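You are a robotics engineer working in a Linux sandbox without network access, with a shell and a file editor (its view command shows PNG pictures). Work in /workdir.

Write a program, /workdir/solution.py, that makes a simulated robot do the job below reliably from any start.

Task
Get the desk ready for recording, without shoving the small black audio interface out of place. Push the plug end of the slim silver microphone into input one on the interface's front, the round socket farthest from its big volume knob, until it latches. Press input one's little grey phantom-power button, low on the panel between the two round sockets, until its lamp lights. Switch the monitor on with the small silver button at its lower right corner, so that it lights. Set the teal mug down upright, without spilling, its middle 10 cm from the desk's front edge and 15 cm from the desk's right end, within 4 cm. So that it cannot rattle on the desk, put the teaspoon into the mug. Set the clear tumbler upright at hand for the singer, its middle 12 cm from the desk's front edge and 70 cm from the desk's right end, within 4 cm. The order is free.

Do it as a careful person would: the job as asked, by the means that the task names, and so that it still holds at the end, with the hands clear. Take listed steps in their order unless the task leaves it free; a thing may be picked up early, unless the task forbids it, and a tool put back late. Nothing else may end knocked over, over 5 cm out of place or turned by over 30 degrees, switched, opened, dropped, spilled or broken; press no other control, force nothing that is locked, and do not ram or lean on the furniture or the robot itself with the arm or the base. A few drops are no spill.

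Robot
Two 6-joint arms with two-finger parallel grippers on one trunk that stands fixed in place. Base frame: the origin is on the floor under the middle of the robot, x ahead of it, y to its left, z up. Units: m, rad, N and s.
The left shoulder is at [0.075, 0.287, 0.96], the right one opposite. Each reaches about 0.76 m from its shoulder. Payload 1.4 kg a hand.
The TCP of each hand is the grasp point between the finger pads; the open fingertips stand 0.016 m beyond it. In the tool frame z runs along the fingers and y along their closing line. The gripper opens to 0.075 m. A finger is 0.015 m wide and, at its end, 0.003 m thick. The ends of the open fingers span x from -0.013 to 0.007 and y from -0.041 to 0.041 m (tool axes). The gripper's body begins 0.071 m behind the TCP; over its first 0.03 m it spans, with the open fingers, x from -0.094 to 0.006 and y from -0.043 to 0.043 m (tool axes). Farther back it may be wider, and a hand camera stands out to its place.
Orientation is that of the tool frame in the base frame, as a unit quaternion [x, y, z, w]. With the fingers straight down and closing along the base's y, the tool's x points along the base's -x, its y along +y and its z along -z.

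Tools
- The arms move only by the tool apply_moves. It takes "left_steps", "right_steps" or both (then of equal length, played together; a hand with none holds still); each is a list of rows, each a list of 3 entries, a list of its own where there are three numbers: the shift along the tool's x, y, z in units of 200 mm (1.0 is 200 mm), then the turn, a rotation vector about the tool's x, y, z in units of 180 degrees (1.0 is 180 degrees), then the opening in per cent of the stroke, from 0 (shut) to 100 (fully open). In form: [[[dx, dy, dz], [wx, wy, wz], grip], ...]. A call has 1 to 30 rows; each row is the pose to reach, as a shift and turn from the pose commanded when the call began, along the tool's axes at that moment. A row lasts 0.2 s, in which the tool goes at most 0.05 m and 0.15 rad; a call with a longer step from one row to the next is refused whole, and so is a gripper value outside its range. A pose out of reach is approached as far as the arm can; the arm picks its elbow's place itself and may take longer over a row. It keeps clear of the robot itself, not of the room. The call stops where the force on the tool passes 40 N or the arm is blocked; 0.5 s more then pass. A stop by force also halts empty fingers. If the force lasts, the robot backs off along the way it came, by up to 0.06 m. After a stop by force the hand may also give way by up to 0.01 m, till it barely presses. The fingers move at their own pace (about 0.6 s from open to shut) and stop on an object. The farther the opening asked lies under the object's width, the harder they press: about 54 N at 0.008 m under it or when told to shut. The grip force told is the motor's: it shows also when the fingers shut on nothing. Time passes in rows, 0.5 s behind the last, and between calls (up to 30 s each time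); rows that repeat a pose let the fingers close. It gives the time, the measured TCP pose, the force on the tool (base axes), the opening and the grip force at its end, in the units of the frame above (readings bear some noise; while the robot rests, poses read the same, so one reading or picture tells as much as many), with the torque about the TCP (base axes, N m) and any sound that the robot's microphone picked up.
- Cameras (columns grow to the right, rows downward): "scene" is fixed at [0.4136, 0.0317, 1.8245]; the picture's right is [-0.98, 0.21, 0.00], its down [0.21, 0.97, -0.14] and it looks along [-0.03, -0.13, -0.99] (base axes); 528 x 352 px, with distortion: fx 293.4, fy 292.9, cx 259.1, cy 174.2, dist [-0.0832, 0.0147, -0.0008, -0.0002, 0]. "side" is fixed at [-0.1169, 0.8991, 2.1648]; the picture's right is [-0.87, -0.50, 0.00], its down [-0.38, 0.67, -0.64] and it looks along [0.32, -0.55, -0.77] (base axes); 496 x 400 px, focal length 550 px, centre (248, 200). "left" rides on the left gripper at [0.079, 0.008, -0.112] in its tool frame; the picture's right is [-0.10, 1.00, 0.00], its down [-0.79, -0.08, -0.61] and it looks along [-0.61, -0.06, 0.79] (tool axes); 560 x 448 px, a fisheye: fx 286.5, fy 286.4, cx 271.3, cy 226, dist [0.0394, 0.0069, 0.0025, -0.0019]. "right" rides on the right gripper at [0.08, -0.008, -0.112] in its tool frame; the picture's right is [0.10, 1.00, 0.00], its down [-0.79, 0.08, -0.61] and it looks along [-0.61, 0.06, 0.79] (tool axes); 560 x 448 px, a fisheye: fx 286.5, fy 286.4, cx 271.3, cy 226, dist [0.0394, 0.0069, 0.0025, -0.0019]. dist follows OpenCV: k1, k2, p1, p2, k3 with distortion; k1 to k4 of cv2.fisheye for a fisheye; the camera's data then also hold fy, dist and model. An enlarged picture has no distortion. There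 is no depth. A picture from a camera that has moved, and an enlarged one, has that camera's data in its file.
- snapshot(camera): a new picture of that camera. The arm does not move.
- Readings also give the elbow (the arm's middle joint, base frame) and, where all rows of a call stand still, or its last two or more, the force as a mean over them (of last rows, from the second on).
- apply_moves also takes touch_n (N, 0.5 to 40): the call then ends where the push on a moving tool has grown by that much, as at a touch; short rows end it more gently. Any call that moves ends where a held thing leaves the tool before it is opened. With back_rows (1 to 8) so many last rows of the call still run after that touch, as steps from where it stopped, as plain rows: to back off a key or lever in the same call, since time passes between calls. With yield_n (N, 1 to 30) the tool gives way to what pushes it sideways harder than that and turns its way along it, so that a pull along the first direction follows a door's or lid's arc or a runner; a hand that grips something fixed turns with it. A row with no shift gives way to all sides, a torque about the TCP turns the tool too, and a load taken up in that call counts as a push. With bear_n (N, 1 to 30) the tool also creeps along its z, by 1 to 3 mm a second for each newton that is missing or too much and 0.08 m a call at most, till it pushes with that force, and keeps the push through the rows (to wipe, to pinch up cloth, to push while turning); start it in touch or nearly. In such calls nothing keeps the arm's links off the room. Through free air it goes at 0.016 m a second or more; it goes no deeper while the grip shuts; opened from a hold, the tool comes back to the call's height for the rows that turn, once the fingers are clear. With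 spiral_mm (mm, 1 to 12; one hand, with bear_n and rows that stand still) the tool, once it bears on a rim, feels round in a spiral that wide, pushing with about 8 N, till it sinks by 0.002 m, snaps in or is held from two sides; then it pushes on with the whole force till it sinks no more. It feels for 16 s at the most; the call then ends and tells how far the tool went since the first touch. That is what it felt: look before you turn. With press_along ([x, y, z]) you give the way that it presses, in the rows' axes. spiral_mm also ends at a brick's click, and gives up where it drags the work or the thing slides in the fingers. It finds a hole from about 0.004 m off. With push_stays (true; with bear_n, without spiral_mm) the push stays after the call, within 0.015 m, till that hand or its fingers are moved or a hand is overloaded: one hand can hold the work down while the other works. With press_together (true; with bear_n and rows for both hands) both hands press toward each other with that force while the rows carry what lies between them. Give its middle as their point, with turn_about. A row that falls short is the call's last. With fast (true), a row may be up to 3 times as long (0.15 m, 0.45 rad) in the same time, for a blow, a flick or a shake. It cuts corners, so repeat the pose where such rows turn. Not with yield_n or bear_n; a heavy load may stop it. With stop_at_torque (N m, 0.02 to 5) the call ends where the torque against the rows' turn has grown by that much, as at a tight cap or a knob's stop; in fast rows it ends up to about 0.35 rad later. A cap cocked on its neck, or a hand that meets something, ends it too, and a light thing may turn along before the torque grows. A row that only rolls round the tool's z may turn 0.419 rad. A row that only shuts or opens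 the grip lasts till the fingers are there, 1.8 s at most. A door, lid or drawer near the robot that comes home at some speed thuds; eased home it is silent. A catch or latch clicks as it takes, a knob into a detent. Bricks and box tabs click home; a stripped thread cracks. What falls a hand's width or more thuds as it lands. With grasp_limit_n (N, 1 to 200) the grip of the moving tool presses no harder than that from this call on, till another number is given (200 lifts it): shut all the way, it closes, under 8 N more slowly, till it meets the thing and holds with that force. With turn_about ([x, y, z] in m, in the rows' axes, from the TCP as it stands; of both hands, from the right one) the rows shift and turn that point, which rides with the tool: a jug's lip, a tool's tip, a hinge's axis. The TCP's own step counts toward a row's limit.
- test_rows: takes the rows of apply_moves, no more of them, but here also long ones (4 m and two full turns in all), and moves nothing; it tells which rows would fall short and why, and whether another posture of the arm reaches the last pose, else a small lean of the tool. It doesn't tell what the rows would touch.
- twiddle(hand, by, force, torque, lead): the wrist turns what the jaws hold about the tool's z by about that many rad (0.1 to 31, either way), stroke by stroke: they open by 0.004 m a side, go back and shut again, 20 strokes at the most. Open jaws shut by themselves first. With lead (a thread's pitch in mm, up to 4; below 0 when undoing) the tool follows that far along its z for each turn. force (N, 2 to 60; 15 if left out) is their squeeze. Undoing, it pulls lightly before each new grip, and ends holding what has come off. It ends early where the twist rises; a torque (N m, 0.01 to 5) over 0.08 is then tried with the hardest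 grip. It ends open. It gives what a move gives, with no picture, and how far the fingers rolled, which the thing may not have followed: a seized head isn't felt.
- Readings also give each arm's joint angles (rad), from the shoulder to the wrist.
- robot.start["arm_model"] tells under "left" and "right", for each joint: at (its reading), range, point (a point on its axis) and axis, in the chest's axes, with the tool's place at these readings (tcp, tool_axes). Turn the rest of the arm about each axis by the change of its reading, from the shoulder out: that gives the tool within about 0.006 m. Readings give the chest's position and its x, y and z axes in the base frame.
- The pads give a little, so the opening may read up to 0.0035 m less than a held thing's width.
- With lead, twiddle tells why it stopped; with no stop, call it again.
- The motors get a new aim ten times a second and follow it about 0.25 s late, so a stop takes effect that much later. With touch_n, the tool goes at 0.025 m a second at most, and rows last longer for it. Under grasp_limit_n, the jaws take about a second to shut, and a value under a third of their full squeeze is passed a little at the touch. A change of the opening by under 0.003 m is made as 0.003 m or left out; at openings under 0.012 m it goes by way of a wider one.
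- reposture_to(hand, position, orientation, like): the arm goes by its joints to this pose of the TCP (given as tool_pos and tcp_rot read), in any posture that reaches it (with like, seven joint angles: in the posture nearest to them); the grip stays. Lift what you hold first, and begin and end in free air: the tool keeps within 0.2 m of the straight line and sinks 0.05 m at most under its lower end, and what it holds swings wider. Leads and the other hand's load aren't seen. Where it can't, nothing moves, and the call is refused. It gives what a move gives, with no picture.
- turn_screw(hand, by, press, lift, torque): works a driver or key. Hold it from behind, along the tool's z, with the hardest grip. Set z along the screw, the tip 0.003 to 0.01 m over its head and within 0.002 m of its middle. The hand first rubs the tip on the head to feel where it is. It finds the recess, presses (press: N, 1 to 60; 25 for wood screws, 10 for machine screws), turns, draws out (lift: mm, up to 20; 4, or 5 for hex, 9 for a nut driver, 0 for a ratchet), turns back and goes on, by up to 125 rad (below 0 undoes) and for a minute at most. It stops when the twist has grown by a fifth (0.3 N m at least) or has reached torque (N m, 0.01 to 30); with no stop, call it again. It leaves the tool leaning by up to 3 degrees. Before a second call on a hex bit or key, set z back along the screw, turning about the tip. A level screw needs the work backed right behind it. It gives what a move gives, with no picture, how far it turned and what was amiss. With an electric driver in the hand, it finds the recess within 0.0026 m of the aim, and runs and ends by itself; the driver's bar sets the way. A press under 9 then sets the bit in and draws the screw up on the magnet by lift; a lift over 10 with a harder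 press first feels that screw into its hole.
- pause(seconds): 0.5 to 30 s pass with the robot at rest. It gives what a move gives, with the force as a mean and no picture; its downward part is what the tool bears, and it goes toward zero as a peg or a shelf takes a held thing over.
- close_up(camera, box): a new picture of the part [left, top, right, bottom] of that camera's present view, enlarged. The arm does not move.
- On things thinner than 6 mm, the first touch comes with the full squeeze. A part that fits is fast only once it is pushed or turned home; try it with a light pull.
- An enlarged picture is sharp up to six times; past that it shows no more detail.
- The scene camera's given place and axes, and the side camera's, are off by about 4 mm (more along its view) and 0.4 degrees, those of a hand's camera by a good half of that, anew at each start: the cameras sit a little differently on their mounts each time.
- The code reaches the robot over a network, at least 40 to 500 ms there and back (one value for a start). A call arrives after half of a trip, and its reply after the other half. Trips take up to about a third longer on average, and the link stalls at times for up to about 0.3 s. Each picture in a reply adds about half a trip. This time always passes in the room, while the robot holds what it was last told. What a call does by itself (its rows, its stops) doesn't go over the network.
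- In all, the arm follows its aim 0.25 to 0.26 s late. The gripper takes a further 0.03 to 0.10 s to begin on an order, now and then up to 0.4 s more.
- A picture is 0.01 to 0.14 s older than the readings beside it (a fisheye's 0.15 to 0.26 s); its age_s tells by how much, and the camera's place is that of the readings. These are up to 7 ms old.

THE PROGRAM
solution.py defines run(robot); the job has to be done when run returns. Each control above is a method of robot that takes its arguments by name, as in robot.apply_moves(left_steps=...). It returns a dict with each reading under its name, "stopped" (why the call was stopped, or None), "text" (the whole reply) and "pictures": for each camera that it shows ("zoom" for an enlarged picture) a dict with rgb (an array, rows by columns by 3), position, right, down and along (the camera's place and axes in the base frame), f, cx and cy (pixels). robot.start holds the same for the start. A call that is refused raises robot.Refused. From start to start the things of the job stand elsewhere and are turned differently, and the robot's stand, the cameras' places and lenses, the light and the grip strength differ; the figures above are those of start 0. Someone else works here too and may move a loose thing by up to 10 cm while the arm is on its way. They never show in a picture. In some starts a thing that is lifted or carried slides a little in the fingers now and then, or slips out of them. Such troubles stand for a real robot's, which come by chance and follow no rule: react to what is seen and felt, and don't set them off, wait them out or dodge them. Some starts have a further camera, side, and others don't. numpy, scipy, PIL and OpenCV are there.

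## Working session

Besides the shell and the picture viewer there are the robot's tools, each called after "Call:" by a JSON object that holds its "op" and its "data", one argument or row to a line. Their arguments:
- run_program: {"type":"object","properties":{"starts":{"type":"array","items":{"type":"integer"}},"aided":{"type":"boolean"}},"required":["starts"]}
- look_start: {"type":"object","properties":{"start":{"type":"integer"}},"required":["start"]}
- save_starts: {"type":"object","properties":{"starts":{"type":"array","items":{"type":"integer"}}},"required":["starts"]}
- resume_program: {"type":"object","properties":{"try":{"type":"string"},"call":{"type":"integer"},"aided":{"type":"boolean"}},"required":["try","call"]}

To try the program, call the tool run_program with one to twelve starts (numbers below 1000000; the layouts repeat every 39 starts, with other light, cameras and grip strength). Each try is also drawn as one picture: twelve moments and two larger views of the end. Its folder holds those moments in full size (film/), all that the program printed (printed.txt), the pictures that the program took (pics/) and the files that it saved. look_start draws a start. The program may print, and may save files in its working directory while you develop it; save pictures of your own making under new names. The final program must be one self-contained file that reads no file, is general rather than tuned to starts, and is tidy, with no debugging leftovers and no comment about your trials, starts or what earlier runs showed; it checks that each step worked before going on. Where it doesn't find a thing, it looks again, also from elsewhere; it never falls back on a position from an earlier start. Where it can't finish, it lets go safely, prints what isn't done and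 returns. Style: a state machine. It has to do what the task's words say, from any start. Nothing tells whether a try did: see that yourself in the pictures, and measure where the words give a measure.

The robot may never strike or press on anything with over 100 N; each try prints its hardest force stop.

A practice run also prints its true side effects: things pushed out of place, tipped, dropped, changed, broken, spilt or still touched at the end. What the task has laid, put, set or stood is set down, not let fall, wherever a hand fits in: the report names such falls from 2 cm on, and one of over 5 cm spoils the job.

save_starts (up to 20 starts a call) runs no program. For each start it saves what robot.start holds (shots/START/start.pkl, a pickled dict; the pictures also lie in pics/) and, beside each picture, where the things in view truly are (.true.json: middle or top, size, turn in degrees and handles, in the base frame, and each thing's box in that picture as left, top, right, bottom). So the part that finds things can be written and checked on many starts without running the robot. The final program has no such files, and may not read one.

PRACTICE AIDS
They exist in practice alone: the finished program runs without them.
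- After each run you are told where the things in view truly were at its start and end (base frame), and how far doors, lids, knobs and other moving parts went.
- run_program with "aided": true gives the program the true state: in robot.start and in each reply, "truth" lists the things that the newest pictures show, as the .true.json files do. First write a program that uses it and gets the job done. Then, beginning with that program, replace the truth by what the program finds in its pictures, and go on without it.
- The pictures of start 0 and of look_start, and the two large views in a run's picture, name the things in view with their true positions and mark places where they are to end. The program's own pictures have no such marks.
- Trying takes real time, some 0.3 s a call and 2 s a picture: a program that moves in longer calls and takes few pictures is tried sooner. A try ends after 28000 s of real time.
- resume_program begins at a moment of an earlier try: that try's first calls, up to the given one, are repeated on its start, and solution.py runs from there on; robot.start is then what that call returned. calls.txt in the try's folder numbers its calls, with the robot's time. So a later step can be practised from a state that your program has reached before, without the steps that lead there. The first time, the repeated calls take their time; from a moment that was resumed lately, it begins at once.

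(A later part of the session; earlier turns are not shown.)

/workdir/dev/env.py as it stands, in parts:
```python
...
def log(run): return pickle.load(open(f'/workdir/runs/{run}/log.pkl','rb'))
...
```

```bash
cd /workdir; cat src/30_faces.py
```

```text
# ---------------------------------------------------------------- flat faces with controls
# A face's axes: x to the right, y up, z out of it. Its marks are given in millimetres.

GRAIN = 5.0                                       # pixels a millimetre in a mark's stamp


def lattice(half_width, half_height, grain):
    """Millimetre coordinates of a patch's pixels, top row first."""
    x, y = (np.arange(-round(h * grain), round(h * grain) + 1) / grain for h in (half_width, half_height))
    return np.meshgrid(x, -y)


def flattened(picture, plane, half_width, half_height, grain, layer=None):
    """What the picture shows on a plane's x-y axes, and where it shows anything."""
    x, y = lattice(half_width, half_height, grain)
    pixels = picture.pixel(plane(np.stack([x, y, 0 * x], -1) / 1000))
    return picture.sample(pixels, layer), picture.holds(pixels)


def best_match(image, stamp):
    """Score of a stamp's best place in an image, and that place (right, up) from the middle."""
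    scores = cv2.matchTemplate(image, stamp, cv2.TM_CCOEFF_NORMED)
    _, score, _, (col, row) = cv2.minMaxLoc(scores)
    if not (0 < row < scores.shape[0] - 1 and 0 < col < scores.shape[1] - 1):
        return 0.0, np.zeros(2)
    across, down = scores[row, col - 1:col + 2], scores[row - 1:row + 2, col]
    fine = [0.5 * (s[0] - s[2]) / min(s[0] - 2 * s[1] + s[2], -1e-6) for s in (across, down)]
    return score, (np.array([col, row]) + fine - (np.array(scores.shape[::-1]) - 1) / 2) * [1, -1]


def lettering(text, width, height):
    ink = cv2.putText(np.zeros((90, 500), np.uint8), text, (10, 60), cv2.FONT_HERSHEY_SIMPLEX, 1.5, 255, 7)
    left, top, w, h = cv2.boundingRect(ink)
    x, y = lattice(width / 2 + 1, height / 2 + 1, GRAIN)
    cols, rows = left + (w - 1) * (0.5 + x / width), top + (h - 1) * (0.5 - y / height)
    soft = cv2.GaussianBlur(ink.astype(np.float32) / 255, (0, 0), 3.0)
    return cv2.remap(soft, cols.astype(np.float32), rows.astype(np.float32), cv2.INTER_LINEAR)


def drawn(half_width, half_height, shade, grain=GRAIN):
    """A stamp from a function of x and y."""
    shape = lattice(half_width, half_height, grain)[0].shape
    x, y = ((np.arange(3 * n) - (3 * n - 1) / 2) / (3 * grain) for n in shape[::-1])
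    fine = cv2.GaussianBlur(shade(*np.meshgrid(x, -y)).astype(np.float32), (0, 0), 3.0)
    return cv2.resize(fine, shape[::-1], interpolation=cv2.INTER_AREA)


def block(x, y, width, height):
    return (np.abs(x) < width / 2) & (np.abs(y) < height / 2)


class Face:
    """Finds a flat face by its marks. Subclasses give name, marks, enough (of them), middle, sketch and ink."""

    SKETCH_GRAIN = 1.5

    def roughly(self, picture, guess, reach, scales, spins):
        """Slide, spin and scale the face's sketch over the picture; the likeliest poses, best first."""
        grain, middle = self.SKETCH_GRAIN, np.array(self.middle) / 1000
        half = np.array(self.sketch.shape[::-1]) / 2 / grain + reach
        flat, seen = flattened(picture, guess.shifted(guess.R @ middle), *half, grain)
        ink = cv2.GaussianBlur(self.ink(flat).astype(np.float32) * seen, (0, 0), 1.2)
        ink += 4 * (np.indices(ink.shape).sum(0) % 2)          # keeps blank parts from matching anything
        centre, trials = (np.array(ink.shape[::-1]) - 1) / 2, []
        for spin, scale in product(spins, scales):
            warp = cv2.getRotationMatrix2D(tuple(centre), -spin / DEGREE, 1 / scale)
            warped = cv2.warpAffine(ink, warp, ink.shape[::-1], borderMode=cv2.BORDER_REFLECT)
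            score, place = best_match(warped, self.sketch)
            trials.append((score, spin, scale, *place))
        for _, spin, scale, right, up in sorted(trials, reverse=True)[:6]:
            R = guess.R @ turn(EZ * spin)
            apparent = guess(middle) + R @ [right, up, 0] * scale / grain / 1000
            yield Pose(picture.pose.p + (apparent - picture.pose.p) / scale - R @ middle, R)

    def sightings(self, picture, pose, reach):
        """The marks that the picture shows near where they should be, with their pixels."""
        grey = np.sqrt(picture.rgb.min(2).astype(np.float32))
        found = {}
        for name, (place, stamp) in self.marks.items():
            plane = Pose(pose(np.array(place) / 1000), pose.R)
            half = (np.array(stamp.shape[::-1]) - 1) / 2 / GRAIN + reach
            patch, seen = flattened(picture, plane, *half, GRAIN, grey)
            score, offset = best_match(patch, stamp)
            if score > 0.62 and seen.mean() > 0.9 and patch.std() > 0.4:
                found[name] = picture.pixel(plane(np.r_[offset / GRAIN / 1000, 0]))
        return found

    def exactly(self, picture, pose, axes, play):
        """Refine a pose that is good to a few millimetres; None if the marks do not bear it out."""
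        for reach in (4.0, 2.0, 1.2):
            found = self.sightings(picture, pose, reach)
            if len(found) < self.enough:
                return None
            places = np.array([self.marks[name][0] for name in found]) / 1000
            pixels = np.array(list(found.values()))
            per_mm = picture.focal[0] / np.linalg.norm(pose.p - picture.pose.p) / 1000

            def misses(change):
                moved = pose.nudged(change)
                off = (picture.pixel(moved(places)) - pixels) / max(0.1 * per_mm, 0.3)
                return np.r_[(off / (1 + off ** 2) ** 0.25).ravel(), turn_of(moved.R @ axes.T) / play]

            change = least_squares(misses, np.zeros(6), x_scale=[1e-3] * 3 + [0.02] * 3).x
            good = np.linalg.norm(misses(change)[:-3].reshape(-1, 2), axis=1) < 2
            pose = pose.nudged(change)
        return pose if good.sum() >= self.enough and np.ptp(places[good, 0]) > 0.03 else None

    def find(self, picture, guess, reach=25, spread=0.15, play=0.05):
        """The face's pose; the guess may be off by reach (mm), spread (of its distance) and play (rad)."""
        scales = np.exp(np.linspace(-spread, spread, 2 * int(np.ceil(spread / 0.07)) + 1))
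        steps = round((0.1 + 1.4 * play) / (3 * DEGREE))
        for rough in self.roughly(picture, guess, reach, scales, np.arange(-steps, steps + 1) * 3 * DEGREE):
            pose = self.exactly(picture, rough, guess.R, play)
            if pose is not None:
                return pose
        raise OutOfSight(self.name)


class Panel(Face):
    """The interface's front. The origin is the middle of socket one."""

    name = "the interface's panel"
    middle, extent, enough = (40, 0, 0), 0.055, 4
    button = np.array([0.0210, -0.0093, 0.0024])
    rim = np.array([0.0, 0.0, 0.0011])

    def __init__(self):
        self.marks = {"maker": ((83.78, -13.73, 0), lettering("Ampelvo", 18.0, 4.0)),
                      "mix": ((82.83, -4.28, 0), lettering("MIX", 6.6, 2.6))}
        for number, a in ((1, 0.0), (2, 43.0)):
            self.marks.update({
                f"mic {number}": ((a - 7.44, -16.32, 0), lettering("MIC", 7.1, 2.7)),
                f"line {number}": ((a + 4.86, -16.35, 0), lettering(f"LINE {number}", 11.2, 2.7)),
                f"volts {number}": ((a + 19.72, -16.39, 0), lettering("48V", 6.7, 2.7)),
                f"gain {number}": ((a + 19.83, 17.03, 0), lettering("GAIN", 8.0, 2.6)),
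                f"button {number}": ((a + 21.04, -9.33, 2.4), drawn(5.5, 4, lambda x, y: block(x, y, 8, 5))),
                f"tab {number}": ((a + 0.08, 16.28, 5.7), drawn(6, 5, lambda x, y: block(x, y, 8.6, 7))),
                f"socket {number}": ((a, 3.0, 1.1), drawn(10, 7, lambda x, y: np.hypot(x, y + 3) > 8.8))})
        self.sketch = drawn(60, 21, self.print_at, self.SKETCH_GRAIN)

    def print_at(self, x, y):
        flat = [(place, np.array(stamp.shape[::-1]) / GRAIN - 2.5) for place, stamp in self.marks.values()
                if place[2] == 0 or place[2] == 1000 * self.button[2]]
        return sum(block(x + self.middle[0] - place[0], y - place[1], *size) for place, size in flat)

    @staticmethod
    def ink(flat):
        return cv2.morphologyEx(flat.min(2), cv2.MORPH_TOPHAT, np.ones((11, 11), np.uint8))


class Bezel(Face):
    """The right end of the monitor's pale lower rim. The origin is the foot of its button."""

    name = "the monitor's button"
    middle, extent, enough = (5, 0, 0), 0.042, 3
    button = np.array([0.0, 0.0, 0.0028])
    lamp = np.array([-0.0233, -0.0008, 0.0])
    curl = -11 * DEGREE                           # the screen is curved, so its end faces inward

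    def __init__(self):
        self.marks = {"button": ((0, 0, 1.7), drawn(7.5, 5, lambda x, y: ~block(x, y, 10.4, 6.8))),
                      "lamp": ((-23.3, -0.8, 0), drawn(3.5, 3.5, lambda x, y: np.hypot(x, y) > 1.5)),
                      "lit lamp": ((-23.3, -0.8, 0), drawn(3.5, 3.5, lambda x, y: np.hypot(x, y) < 1.5)),
                      "upper corner": ((41.76, 5.9, 0), drawn(2, 2, lambda x, y: (x < 0) & (y < 0))),
                      "lower corner": ((41.76, -6.1, 0), drawn(2, 2, lambda x, y: (x < 0) & (y > 0)))}
        self.sketch = drawn(44, 12, self.shade_at, self.SKETCH_GRAIN)

    def shade_at(self, x, y):
        x = x + self.middle[0]
        return ((x < 42) & (np.abs(y) < 6)) - 0.8 * block(x, y, 11, 7) - 0.8 * (np.hypot(x + 23, y + 1) < 1.5)

    @staticmethod
    def ink(flat):
        return flat.min(2)

    def find(self, picture, guess, *doubts):
        """Its few marks give the place well but the turn poorly, so it keeps the turn of the guess."""
        return Pose(super().find(picture, guess, *doubts).p, guess.R)

    def lit(self, picture, pose):
        """Whether the lamp is lit. When off, it is a dot much darker than the rim on both sides of it."""
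        green = flattened(picture, pose.shifted(pose.R @ self.lamp), 6.0, 3.0, GRAIN)[0][..., 1]
        green, step = cv2.blur(green, (5, 5)).astype(float), round(3 * GRAIN)
        darker = np.minimum(green[:, :-2 * step], green[:, 2 * step:]) - green[:, step:-step]
        note("lamp", darker.max(), np.percentile(green, 70))
        return bool(darker.max() < 0.3 * np.percentile(green, 70))


PANEL, BEZEL = Panel(), Bezel()
```

```bash
cd /workdir; cat src/65_plugging.py
```

```text
# ---------------------------------------------------------------- the microphone and the interface

MIC_OPENING, CLOSE_OPENING = 0.045, 0.032
PLUG_GRIP = Pose([0.022, 0, 0.009], tool_turn(0, 35 * DEGREE))     # the tool's pose in the lying microphone's axes
BEST_ROLL, ROLL_PLAY = 0.2, 0.33                                   # of its slot; else the fingers hide the panel
RIM, ENTERED, SEATED = -0.0025, -0.0045, -0.0122                   # gaps of the plug's end on its way home
AIMS = np.array([(-0.5, 0), (0, 0.2), (-1, 0), (-0.5, 0.6), (-0.5, -0.6), (-1.6, 0)]) / 1000        # up, left
LID_FORCE = 13.0
MOST_SINK = 0.068                                                  # of the command under the hand on the lid


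def bear_on_lid(arm, panel, force=LID_FORCE):
    """Press down, and a little to the left, away from the lead that props up the interface's other end.

    Where the robot stops the arm, it presses anew and more lightly.
    """
    way, joints = -EZ - 0.13 * panel.R[:, 0], arm.joints
    sink = (arm.chain.forward(joints).p - arm.chain.forward(joints + arm.chain.give(joints, way, arm.pose(TIP))).p)[2]
    for share in (1.0, 0.78, 0.6):
        with suppress(Setback):
            note("bear", share * min(force, MOST_SINK / sink), bearing(arm.pose.R[:, 2]) / DEGREE)
            arm.lean(share * min(force, MOST_SINK / sink) * way, arm.pose(TIP))
            return
    raise Setback("the hand cannot bear on the interface's lid")


def steady_interface(rig, desk):
    """Press on the lid with the right hand, so that the interface cannot slide.

    The hand comes from as far to the side as the arm reaches, which leaves the other hand most room.
    """
    arm, panel = rig.right, desk.panel()
    spot = panel([0.05, 0.0215, -0.056])
    turns = (tool_turn(*np.radians([yaw, 70 - 0.3 * yaw, 38])) for yaw in range(80, 35, -5))
    poses = (Pose(spot - R @ TIP, R) for R in turns)
    pose = next((pose for pose in poses if arm.reaches(pose.shifted([0.008, 0.008, 0.045]), pose)), None)
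    if pose is None:
        raise NoWay("the interface is out of reach")
    arm.opening = 0.0
    arm.travel(pose.shifted(0.045 * EZ))
    arm.glide(pose.shifted(0.03 * EZ), speed=0.03, rest=2)
    arm.touch_down(0.056, 0.004)
    note("touch", (arm.pose(TIP) - spot) * 1e3)
    for force in (3, LID_FORCE):
        bear_on_lid(arm, panel, force)
    note("hold", (arm.pose(TIP) - spot) * 1e3, tr("box"))
    if arm.pose(TIP)[2] < spot[2] - 0.025:
        raise Setback("the fingers are not on the interface's lid")


def can_grip_microphone(desk, arm, mic, tool):
    hand = mic @ tool
    return (desk.hand_room(hand, MIC_OPENING, (MIC,)) > 0.008
            and arm.reaches(*(hand.shifted(rise * EZ) for rise in (0, 0.03, 0.065))))


def ready_to_plug(desk, arm, mic):
    """Whether the arm can take the microphone from this pose straight to the socket."""
    before = plug_pose(desk.panel(), 0.03)
    way = [mic.shifted(0.015 * EZ).toward(Pose(before.p, turn(EZ * bearing(before.R[:, 0]))), share)
           for share in np.linspace(0, 1, 10)]
    return (abs(wrap(bearing(mic.R[:, 0]) - bearing(before.R[:, 0]))) < 0.8
            and can_grip_microphone(desk, arm, mic, PLUG_GRIP) and arm.reaches(*(pose @ PLUG_GRIP for pose in way))
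            and all(desk.room(MIC, pose) > 0.006 and desk.hand_room(pose @ PLUG_GRIP, 0.02, (MIC,)) > 0.006 for pose in way))


def plan_shifting(rig, desk):
    """An arm, a grip and a way that lay the microphone where it is ready to be plugged in; or None."""
    mic = desk.place(MIC)
    spots = [desk.corner @ Pose([x, y, MIC.level], np.eye(3))
             for x in np.arange(0.085, 0.15, 0.01) for y in np.arange(0.56, 0.72, 0.02)]
    spots = [spot for spot in sorted(spots, key=lambda spot: flat_distance(spot.p, mic.p))
             if desk.room(MIC, spot) > 0.015 and ready_to_plug(desk, rig.left, spot.shifted(-0.01 * EX))]
    for arm, pitch, along, yaw in product((rig.left, rig.right), (10, 0, 20, 32), (0.02, 0.035, 0.0), (0.0, np.pi)):
        tool = Pose([along, 0, 0.0105], tool_turn(yaw, pitch * DEGREE))
        if can_grip_microphone(desk, arm, mic.shifted(-0.006 * EX), tool):
            for spot in spots:
                way = can_grip_microphone(desk, arm, spot, tool) and low_way(desk, arm, MIC, tool.inverse(), mic, spot)
                if way:
                    return arm, tool, spot, way
    return None


def leant(tool, lean):
    """A grip swung about the microphone's axis, and shallower, so that the lower finger clears the desk."""
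    return rolled(lean) @ tool.shifted(0.008 * abs(lean) * EZ)


def reach_for_microphone(rig, desk, arm, tool):
    """Bring the open hand just over it. Gives its pose as seen from there; its roll is noted."""
    arm.opening = MIC_OPENING
    arm.travel((desk.places[MIC] @ tool).shifted(0.065 * EZ))
    seen = look_from_hand(rig, desk, arm, MIC)
    desk.mic_roll = roll_of(seen)
    note("mic", (seen.p - desk.places[MIC].p) * 1e3, np.degrees(turn_of(seen.R)))
    return seen


def pick_microphone(rig, arm, seen, tool):
    """Grip it and lift it a little. Gives the hand's pose at the grip, and the microphone's in the tool's axes."""
    arm.step_to((Pose(seen.p, turn(EZ * bearing(seen.R[:, 0]))) @ tool).shifted(0.025 * EZ))
    seen = look_at(rig, arm.side, MIC, seen, 0.012)
    goal = Pose(seen.p, turn(EZ * bearing(seen.R[:, 0]))) @ tool
    arm.opening = CLOSE_OPENING
    for rise in (0.012, 0.0):
        arm.step_to(goal.shifted(rise * EZ))
    note("grip", goal.inverse()(arm.pose.p) * 1e3, np.degrees(turn_of(seen.R)))
    hand = arm.pose
    arm.grip(0.0, grasp_limit_n=200)
    arm.glide(arm.aim.shifted(0.022 * EZ), speed=0.05, rest=1)
    return hand, hand.inverse() @ seen


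def shift_microphone(rig, desk, plan):
    """Lay it on the planned spot; the hand leans one way to take it and the other to lay it, to roll its slot up."""
    arm, tool, spot, way = plan
    seen = reach_for_microphone(rig, desk, arm, tool)
    lean = float(np.clip(wrap(desk.mic_roll - BEST_ROLL) / 2, -0.28, 0.28))
    hand, grip = pick_microphone(rig, arm, seen, leant(tool, lean))
    try:
        look_in_hand(rig, arm, MIC, grip)
        end = spot.shifted(desk.offset) @ leant(tool, -lean)
        arm.follow([*(pose.shifted(desk.offset) for pose in way), end.shifted(0.02 * EZ)], speed=0.08, rest=1)
        hand, desk.places[MIC], desk.mic_roll = end, spot, desk.mic_roll - 2 * lean
    finally:
        if arm.holds:
            lay_down(arm, hand, CLOSE_OPENING)


def slot_is_up(desk):
    return abs(desk.mic_roll - BEST_ROLL) < ROLL_PLAY


def plug_pose(panel, gap, aside=(0.0, 0.0)):
    """The microphone's pose with its plug's end so far before socket one, and its slot toward the latch."""
    return panel @ Pose([-aside[1], aside[0], gap], np.c_[EY, -EX, EZ]) @ MIC.END.inverse()


class Plugging:
    """Guides the held microphone into socket one; both are seen in the same pictures."""

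    def __init__(self, rig, arm, panel, grip):
        self.rig, self.arm, self.panel, self.grip = rig, arm, panel, grip

    @property
    def plug(self):
        return self.arm.pose @ self.grip @ MIC.END

    @property
    def out(self):
        return self.panel.R[:, 2]

    def hand(self, gap, aside=(0.0, 0.0)):
        return plug_pose(self.panel, gap, aside) @ self.grip.inverse()

    @property
    def gap(self):
        """Between the plug's end and the panel."""
        return self.panel.inverse()(self.plug.p)[2]

    def measure(self, reach=15, spread=0.07, play=0.03):
        """Look anew at the panel and the microphone. Gives the gap."""
        points = np.vstack([self.panel([[0.095, 0, 0], [-0.02, 0.02, 0]]), self.plug([0, 0, 0.11])])
        picture = self.rig.close_up(self.arm.side, points, reach / 1200)
        self.panel = PANEL.find(picture, self.panel, reach, spread, play)
        pose, share = MIC.held(picture, self.arm.pose @ self.grip)
        if share < MIC.least_held_share:
            raise Setback("the microphone has slipped in the hand")
        self.grip = self.arm.pose.inverse() @ pose
        note("plug", self.panel.inverse()(self.plug.p) * 1e3, np.degrees(turn_of(plug_pose(self.panel, 0).R.T @ pose.R)).round(0), share, tr("box"))
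        return self.gap

    def approach(self):
        self.arm.follow([self.hand(0.032, (0.006, 0.022))], speed=0.08, rest=2)
        self.measure(30, 0.15, 0.15)
        self.arm.step_to(self.hand(0.02))
        self.measure()
        self.arm.line_up(self.hand(0.004), -self.out, self.grip(MIC.END.p), 0.002)
        self.measure()

    def enter(self):
        """Run up to places around the socket's middle until the plug sinks in under a light push."""
        drift = np.zeros(3)
        for aside in np.tile(AIMS, (3, 1)):
            goal = self.hand(RIM - 0.0005, aside)
            self.arm.run_up(goal.shifted(-drift))
            miss = self.arm.miss(goal, self.grip(MIC.END.p), self.out)
            drift += 0.4 * miss
            note("  aim", aside * 1e3, self.panel.inverse()(self.plug.p) * 1e3)
            if np.linalg.norm(miss) < 0.0015:
                self.arm.lean(-3 * self.out, self.plug.p)
                if self.measure(20, 0.1, 0.08) < ENTERED:
                    return
                self.arm.draw_back(self.hand(0.004))
        raise Setback("the plug does not find the socket")

    def push(self, force):
        """Push along the socket's axis, turning the microphone into line about its plug's end."""
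        if not self.rig.right.pressing:
            bear_on_lid(self.rig.right, self.panel)
        lined_up = Pose(self.plug.p, (plug_pose(self.panel, 0) @ MIC.END).R) @ (self.grip @ MIC.END).inverse()
        self.arm.lean(-force * self.out, self.plug.p, lined_up)

    def latch(self):
        """Push harder and harder till it snaps home, unless the interface gives way.

        A jolt that stops the arms only ends that push.
        """
        start = self.panel.p
        for force in (4, 5, 6, 7, 8, 9, 10, 12):
            with suppress(Setback):
                self.push(force)
            note("push", force)
            if "snap" in self.rig.heard or not SEATED < self.measure(20, 0.1, 0.08) < ENTERED:
                break
            note("slid", (start - self.panel.p) @ self.out * 1e3)
            if (start - self.panel.p) @ self.out > 0.014:
                break
        self.arm.relax()
        if "snap" not in self.rig.heard:
            self.push(-3)
            home = self.measure() < SEATED
            self.arm.relax()
            if not home:
                raise Setback("the plug has not latched")

    def back_out(self):
        if self.arm.pressing:
            self.arm.relax()
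        if self.gap < 0.01:
            self.arm.draw_back(self.arm.pose.shifted((0.025 - self.gap) * self.out), speed=0.03)


def plug_microphone(rig, desk):
    arm = rig.left
    seen = reach_for_microphone(rig, desk, arm, PLUG_GRIP)
    if not slot_is_up(desk):
        raise Setback("the microphone has rolled")
    hand, grip = pick_microphone(rig, arm, seen, PLUG_GRIP)
    plugging, rig.heard = Plugging(rig, arm, desk.panel(), grip), ""
    try:
        plugging.grip = look_in_hand(rig, arm, MIC, grip)
        plugging.approach()
        plugging.enter()
        plugging.latch()
    except Setback:
        if "snap" not in rig.heard:
            if arm.holds:
                plugging.back_out()
                arm.follow([hand.shifted(0.02 * EZ)], speed=0.08, rest=1)
                lay_down(arm, hand, CLOSE_OPENING)
            raise
    desk.places[MIC] = plug_pose(desk.panel(), SEATED)
    arm.grip(CLOSE_OPENING)
    arm.glide(arm.aim.shifted(0.035 * EZ + 0.005 * plugging.out), speed=0.05, rest=1)
    note("pic", rig.close_up(arm.side, plugging.panel([0.03, 0, 0.02]), 0.07), tr("mic"), tr("box"))
```

```bash
cd /workdir; sed -n 1,60p dev/env.py; cat dev/logger.py; cat dev/main.py; cat tools/mk.sh tools/final.py dev/head.txt
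```

```text
import pickle,glob,json,sys,time
def note(*a): pass
for _f in sorted(glob.glob("/workdir/src/[1-8]*.py")): exec(compile(open(_f).read(),_f,"exec"))
np.set_printoptions(precision=4, suppress=True, linewidth=200); D=np.radians
def log(run): return pickle.load(open(f'/workdir/runs/{run}/log.pkl','rb'))
def pic(r): return Picture(list(r['pictures'].values())[0])
def tagged(run,tag): return [pic(r) for n,k,r in log(run) if r.get('tag')==tag]
def truth(r): return {t['name']:t for t in r.get('truth',[])}
def flat(p,pose,a0,a1,b0,b1,s):
    A,B=np.meshgrid(np.arange(a0,a1,1/s),np.arange(b1,b0,-1/s))
    im=p.sample(p.pixel(pose(np.stack([A,B,0*A],-1)/1e3))).copy()
    return im
def ticks(im,a0,a1,b0,b1,s,step=10):
    im=im.copy()
    for A in range(int(np.ceil(a0/step)*step),int(a1),step): x=int((A-a0)*s); cv2.putText(im,str(A),(x+1,10),0,0.35,(255,255,0)); cv2.line(im,(x,0),(x,14),(255,255,0))
    for B in range(int(np.ceil(b0/step)*step),int(b1),step): y=int((b1-B)*s); cv2.putText(im,str(B),(0,y),0,0.35,(255,255,0)); cv2.line(im,(0,y),(14,y),(255,255,0))
    return im
def show(rows,name='a'):
    rows=[np.hstack([cv2.copyMakeBorder(i,0,max(j.shape[0] for j in r)-i.shape[0],0,0,0) for i in r]) if isinstance(r,list) else r for r in rows]
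    W=max(r.shape[1] for r in rows); cv2.imwrite(f'/workdir/view/{name}.png',np.vstack([cv2.copyMakeBorder(r,0,0,0,W-r.shape[1],0) for r in rows])[:,:,::-1])
def grid(ims,cols,name='a'): show([ims[i:i+cols] for i in range(0,len(ims),cols)],name)
def true_panel(T):
    g=T['audio interface']; a=heading(np.radians(g['yaw'])); R=turn(a*np.radians(g['tilt']-90))@np.c_[a,EZ,np.cross(a,EZ)]
    return Pose(np.array(g['centre'])-R@[0.0895,0.0005,-0.0645],R)
def true_bezel(T):
    o=np.array(T['desk front']['top'])-[0.385,0.25,0.728]
    return Pose(o+[0.722,0.135,0.868],turn(-EZ*0.195)@np.c_[-EY,EZ,-EX])
def overlay(p,pose,edges_of,im=None,k=1):
    im=(p.rgb.copy() if k==1 else cv2.resize(p.rgb,None,fx=k,fy=k,interpolation=cv2.INTER_CUBIC)) if im is None else im
    for line,_,_ in edges_of(pose.inverse()(p.pose.p)):
        for q in p.pixel(pose(line)):
            if np.all(np.abs(q)<5000): cv2.circle(im,tuple(np.round(((q+0.5)*k-0.5)).astype(int)),1,(0,255,0),-1)
    return im
def tool_of(r,side): return Pose(r[side+'_tool_pos'],Rotation.from_quat(r[side+'_tcp_rot']).as_matrix())
def withtool(run,side):
    last=None
    for i,(n,k,r) in enumerate(log(run)):
        if 'left_tool_pos' in r: last=r
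        if n in('snapshot','close_up') and k['camera']==side: yield i,r.get('tag'),pic(r),tool_of(last,side),last[side+'_gripper_width']
def true_mic(T):
    return Pose(np.array(T['condenser microphone']['centre'])+[0.08,0,0],np.c_[EZ,EY,-EX])
def layout(s):
    T={}
    for f in sorted(glob.glob(f'/workdir/shots/{s%39}/pics/*.true.json')):
        for t in json.load(open(f))['things']: T.setdefault(t['name'],t)
    return T
S=[3,5,6,10,14,17,24,26,27,30,33,36]
def ortho(ps,z,g):
    P=Pose([0.42,0,z],np.c_[-EY,EX,EZ]); out=None
    for p in ps:
        f,seen=flattened(p,P,560,290,g)
        out=f*seen[...,None] if out is None else np.where(seen[...,None],f,out)
    return out
def true_pose(T,th):
    if th is MUG:
        t=T['mug']; h=heading(D(t['yaw'])); return Pose(np.r_[(np.array(t['centre'])-0.019*h)[:2],0.823],turn(EZ*D(t['yaw'])))
    if th is TUMBLER: return Pose(np.r_[T['tumbler']['centre'][:2],0.82],np.eye(3))
    if th is SPOON: return Pose(T['teaspoon']['centre'],turn(EZ*D(T['teaspoon']['yaw'])))
    if th is MIC: return Pose(T['condenser microphone']['centre'],np.eye(3))
    t=T['audio interface']; return Pose(t['centre'],turn(EZ*D(t['yaw']+90)))


import pickle,inspect,traceback,time as _time
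_L=None; _NOTES=[]
class _Logged:
    def __init__(s,robot): s._r=robot; s.start=robot.start; s.Refused=robot.Refused; s.log=[('start',{},robot.start)]; s.T={}; s.T.update(truth(robot.start)); s.t=0
    def __getattr__(s,name):
        f=getattr(s._r,name)
        def g(**k):
            try: r=f(**k)
            except s.Refused as e: note('REFUSED',name,str(e)[:200]); s.log.append((name,k,{'refused':str(e)})); raise
            st=[fr.function for fr in inspect.stack(0)[1:9]]
            q=dict(r); q['by']=st; s.T.update(truth(r)); s.t=r.get('time',s.t)
            if name not in('close_up','snapshot'): q.pop('pictures',None)
            s.log.append((name,k,q))
            if r.get('heard') or r.get('stopped'): note('  !',r.get('heard',''),r.get('stopped') or '',st[2:6])
            return r
        return g
def truth(r): return {t['name']:t for t in r.get('truth',[])}
np.set_printoptions(precision=3, suppress=True, linewidth=200)
D=np.radians
def true_pose(T,th):
    if th is MUG:
        t=T['mug']; h=heading(D(t['yaw'])); return Pose(np.r_[(np.array(t['centre'])-0.019*h)[:2],0.823],turn(EZ*D(t['yaw'])))
    if th is TUMBLER: return Pose(np.r_[T['tumbler']['centre'][:2],0.82],np.eye(3))
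    if th is SPOON: return Pose(T['teaspoon']['centre'],turn(EZ*D(T['teaspoon']['yaw'])))
    if th is MIC: return Pose(T['condenser microphone']['centre'],np.eye(3))
    t=T['audio interface']; return Pose(t['centre'],turn(EZ*D(t['yaw']+90)))
_N={'mug':'mug','tum':'tumbler','spoon':'teaspoon','mic':'condenser microphone','box':'audio interface'}
def tr(n):
    t=_L.T.get(_N.get(n,n)) if _L else None
    return t and f"<{n} {t.get('centre')} y{t.get('yaw')} t{t.get('tilt')}>"
def _fmt(a):
    if isinstance(a,Picture): return ''
    if isinstance(a,Thing): return a.name[4:]
    if isinstance(a,Pose): return f"{a.p.round(3)}y{np.degrees(bearing(a.R[:,0])):.0f}"
    if isinstance(a,np.ndarray): return str(a.round(1) if np.abs(a).max()>1.5 else a.round(4)).replace('  ',' ')
    if isinstance(a,float): return f"{a:.3g}"
    return str(a)
def note(*a):
    if _L is None: return
    if isinstance(a[0],str) and a[0]=='survey' and a[3] is not None:
        try: Q=true_pose(_L.T,a[2]); a=a+('err',(a[3].p-Q.p)[:2]*1e3,round(np.degrees(wrap(bearing(a[3].R[:,0])-bearing(Q.R[:,0])))))
        except KeyError: pass
    if isinstance(a[0],str) and a[0]=='corner' and 'desk front' in _L.T: X,Y,_=_L.T['desk front']['top']; a=a+('err',(a[2].p[:2]-[X-0.13,Y-0.67])*1e3)
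    _NOTES.append(f"#{len(_L.log)-1} t{_L.t:.0f} "+' '.join(map(_fmt,a)))
def run(robot):
    global _L
    _L=_Logged(robot); t0=_time.time()
    try: main(_L)
    except Exception: _NOTES.append(traceback.format_exc()); print(_NOTES[-1][-300:])
    finally:
        note('end real',_time.time()-t0,'cpu',_time.process_time())
        pickle.dump(_L.log,open('log.pkl','wb')); open('notes.txt','w').write('\n'.join(_NOTES)+'\n')
def begin(robot,things=None):
    rig=Rig(robot); desk=Desk()
    for a in rig.arms.values(): a.settle_at(a.pose)
    for a in rig.arms.values(): a.park(); calibrate(rig,a)
    survey(desk,things or (INTERFACE,MUG,TUMBLER,SPOON,MIC),fixed_views(rig))
    if 'desk front' in robot.T: X,Y,_=robot.T['desk front']['top']; note('corner err',(desk.corner.p[:2]-[X-0.13,Y-0.67])*1e3,desk.corner)
    return rig,desk
def main(robot): Job(robot).run()
#!/bin/bash
# mk.sh dev/eN.py : builds an exploration solution.py
cd /workdir; cat src/[1-8]*.py dev/logger.py "$@" > solution.py; python3 -m py_compile solution.py
"""Builds the final solution.py from src/, without the debugging notes."""
import glob,re,ast,py_compile
text=''.join(open(f).read() for f in sorted(glob.glob('/workdir/src/*.py')))
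text=''.join(l for l in text.splitlines(True) if not re.match(r'\s*note\(',l))
head=open('/workdir/dev/head.txt').read()
open('/workdir/solution.py','w').write(head+text)
ast.parse(text); assert 'note(' not in text and 'tr(' not in re.sub(r'\w+tr\(','',text)
print(len(text.splitlines()),'lines; longest',max(map(len,text.splitlines())))
"""Gets the desk ready for recording.

A state machine (Job) looks at the desk, chooses a part of the job that is not done, plans it from what it
has seen, does it by sight and touch, and looks again. A step that does not work out raises Setback; the
machine then puts down whatever is held and looks anew.
"""
```

```bash
cd /workdir; cat > /tmp/t50.py <<'E'
exec(open('/workdir/dev/env.py').read())
for d in sorted(glob.glob('/workdir/runs/061_*')):
    L=log(d.split('/')[-1]); a=[];b=[]
    for n,k,r in L:
        if n=='apply_moves' and r.get('by',[''])[1:2]==['back']:
            row=k['left_steps'][0]; a.append(np.linalg.norm(row[0])*0.2); b.append(np.linalg.norm(row[1])*np.pi)
    print(d[-10:],len(a),np.max(a).round(4),np.max(b).round(3),np.median(b).round(3), sum('refused' in r for _,_,r in L))
E
python3 /tmp/t50.py
```

```text
Traceback (most recent call last):
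  File "/tmp/t50.py", line 7, in <module>
    print(d[-10:],len(a),np.max(a).round(4),np.max(b).round(3),np.median(b).round(3), sum('refused' in r for _,_,r in L))
                         ~~~~~~^^^
ValueError: zero-size array to reduction operation maximum which has no identity
```

```bash
cd /workdir; sed -i "s/r.get('by',\[''\])\[1:2\]==\['back'\]/'back' in r.get('by',[])/" /tmp/t50.py; python3 /tmp/t50.py
```

```text
061_start0 52 0.0283 0.041 0.035 0
061_start1 52 0.0313 0.049 0.039 0
61_start17 52 0.0311 0.045 0.039 0
61_start24 52 0.0288 0.043 0.036 0
61_start26 52 0.0299 0.044 0.033 0
61_start27 52 0.0287 0.044 0.037 0
061_start3 52 0.0296 0.048 0.039 0
061_start4 52 0.0281 0.041 0.035 0
061_start5 32 0.0287 0.045 0.038 0
061_start6 52 0.0287 0.043 0.037 0
```

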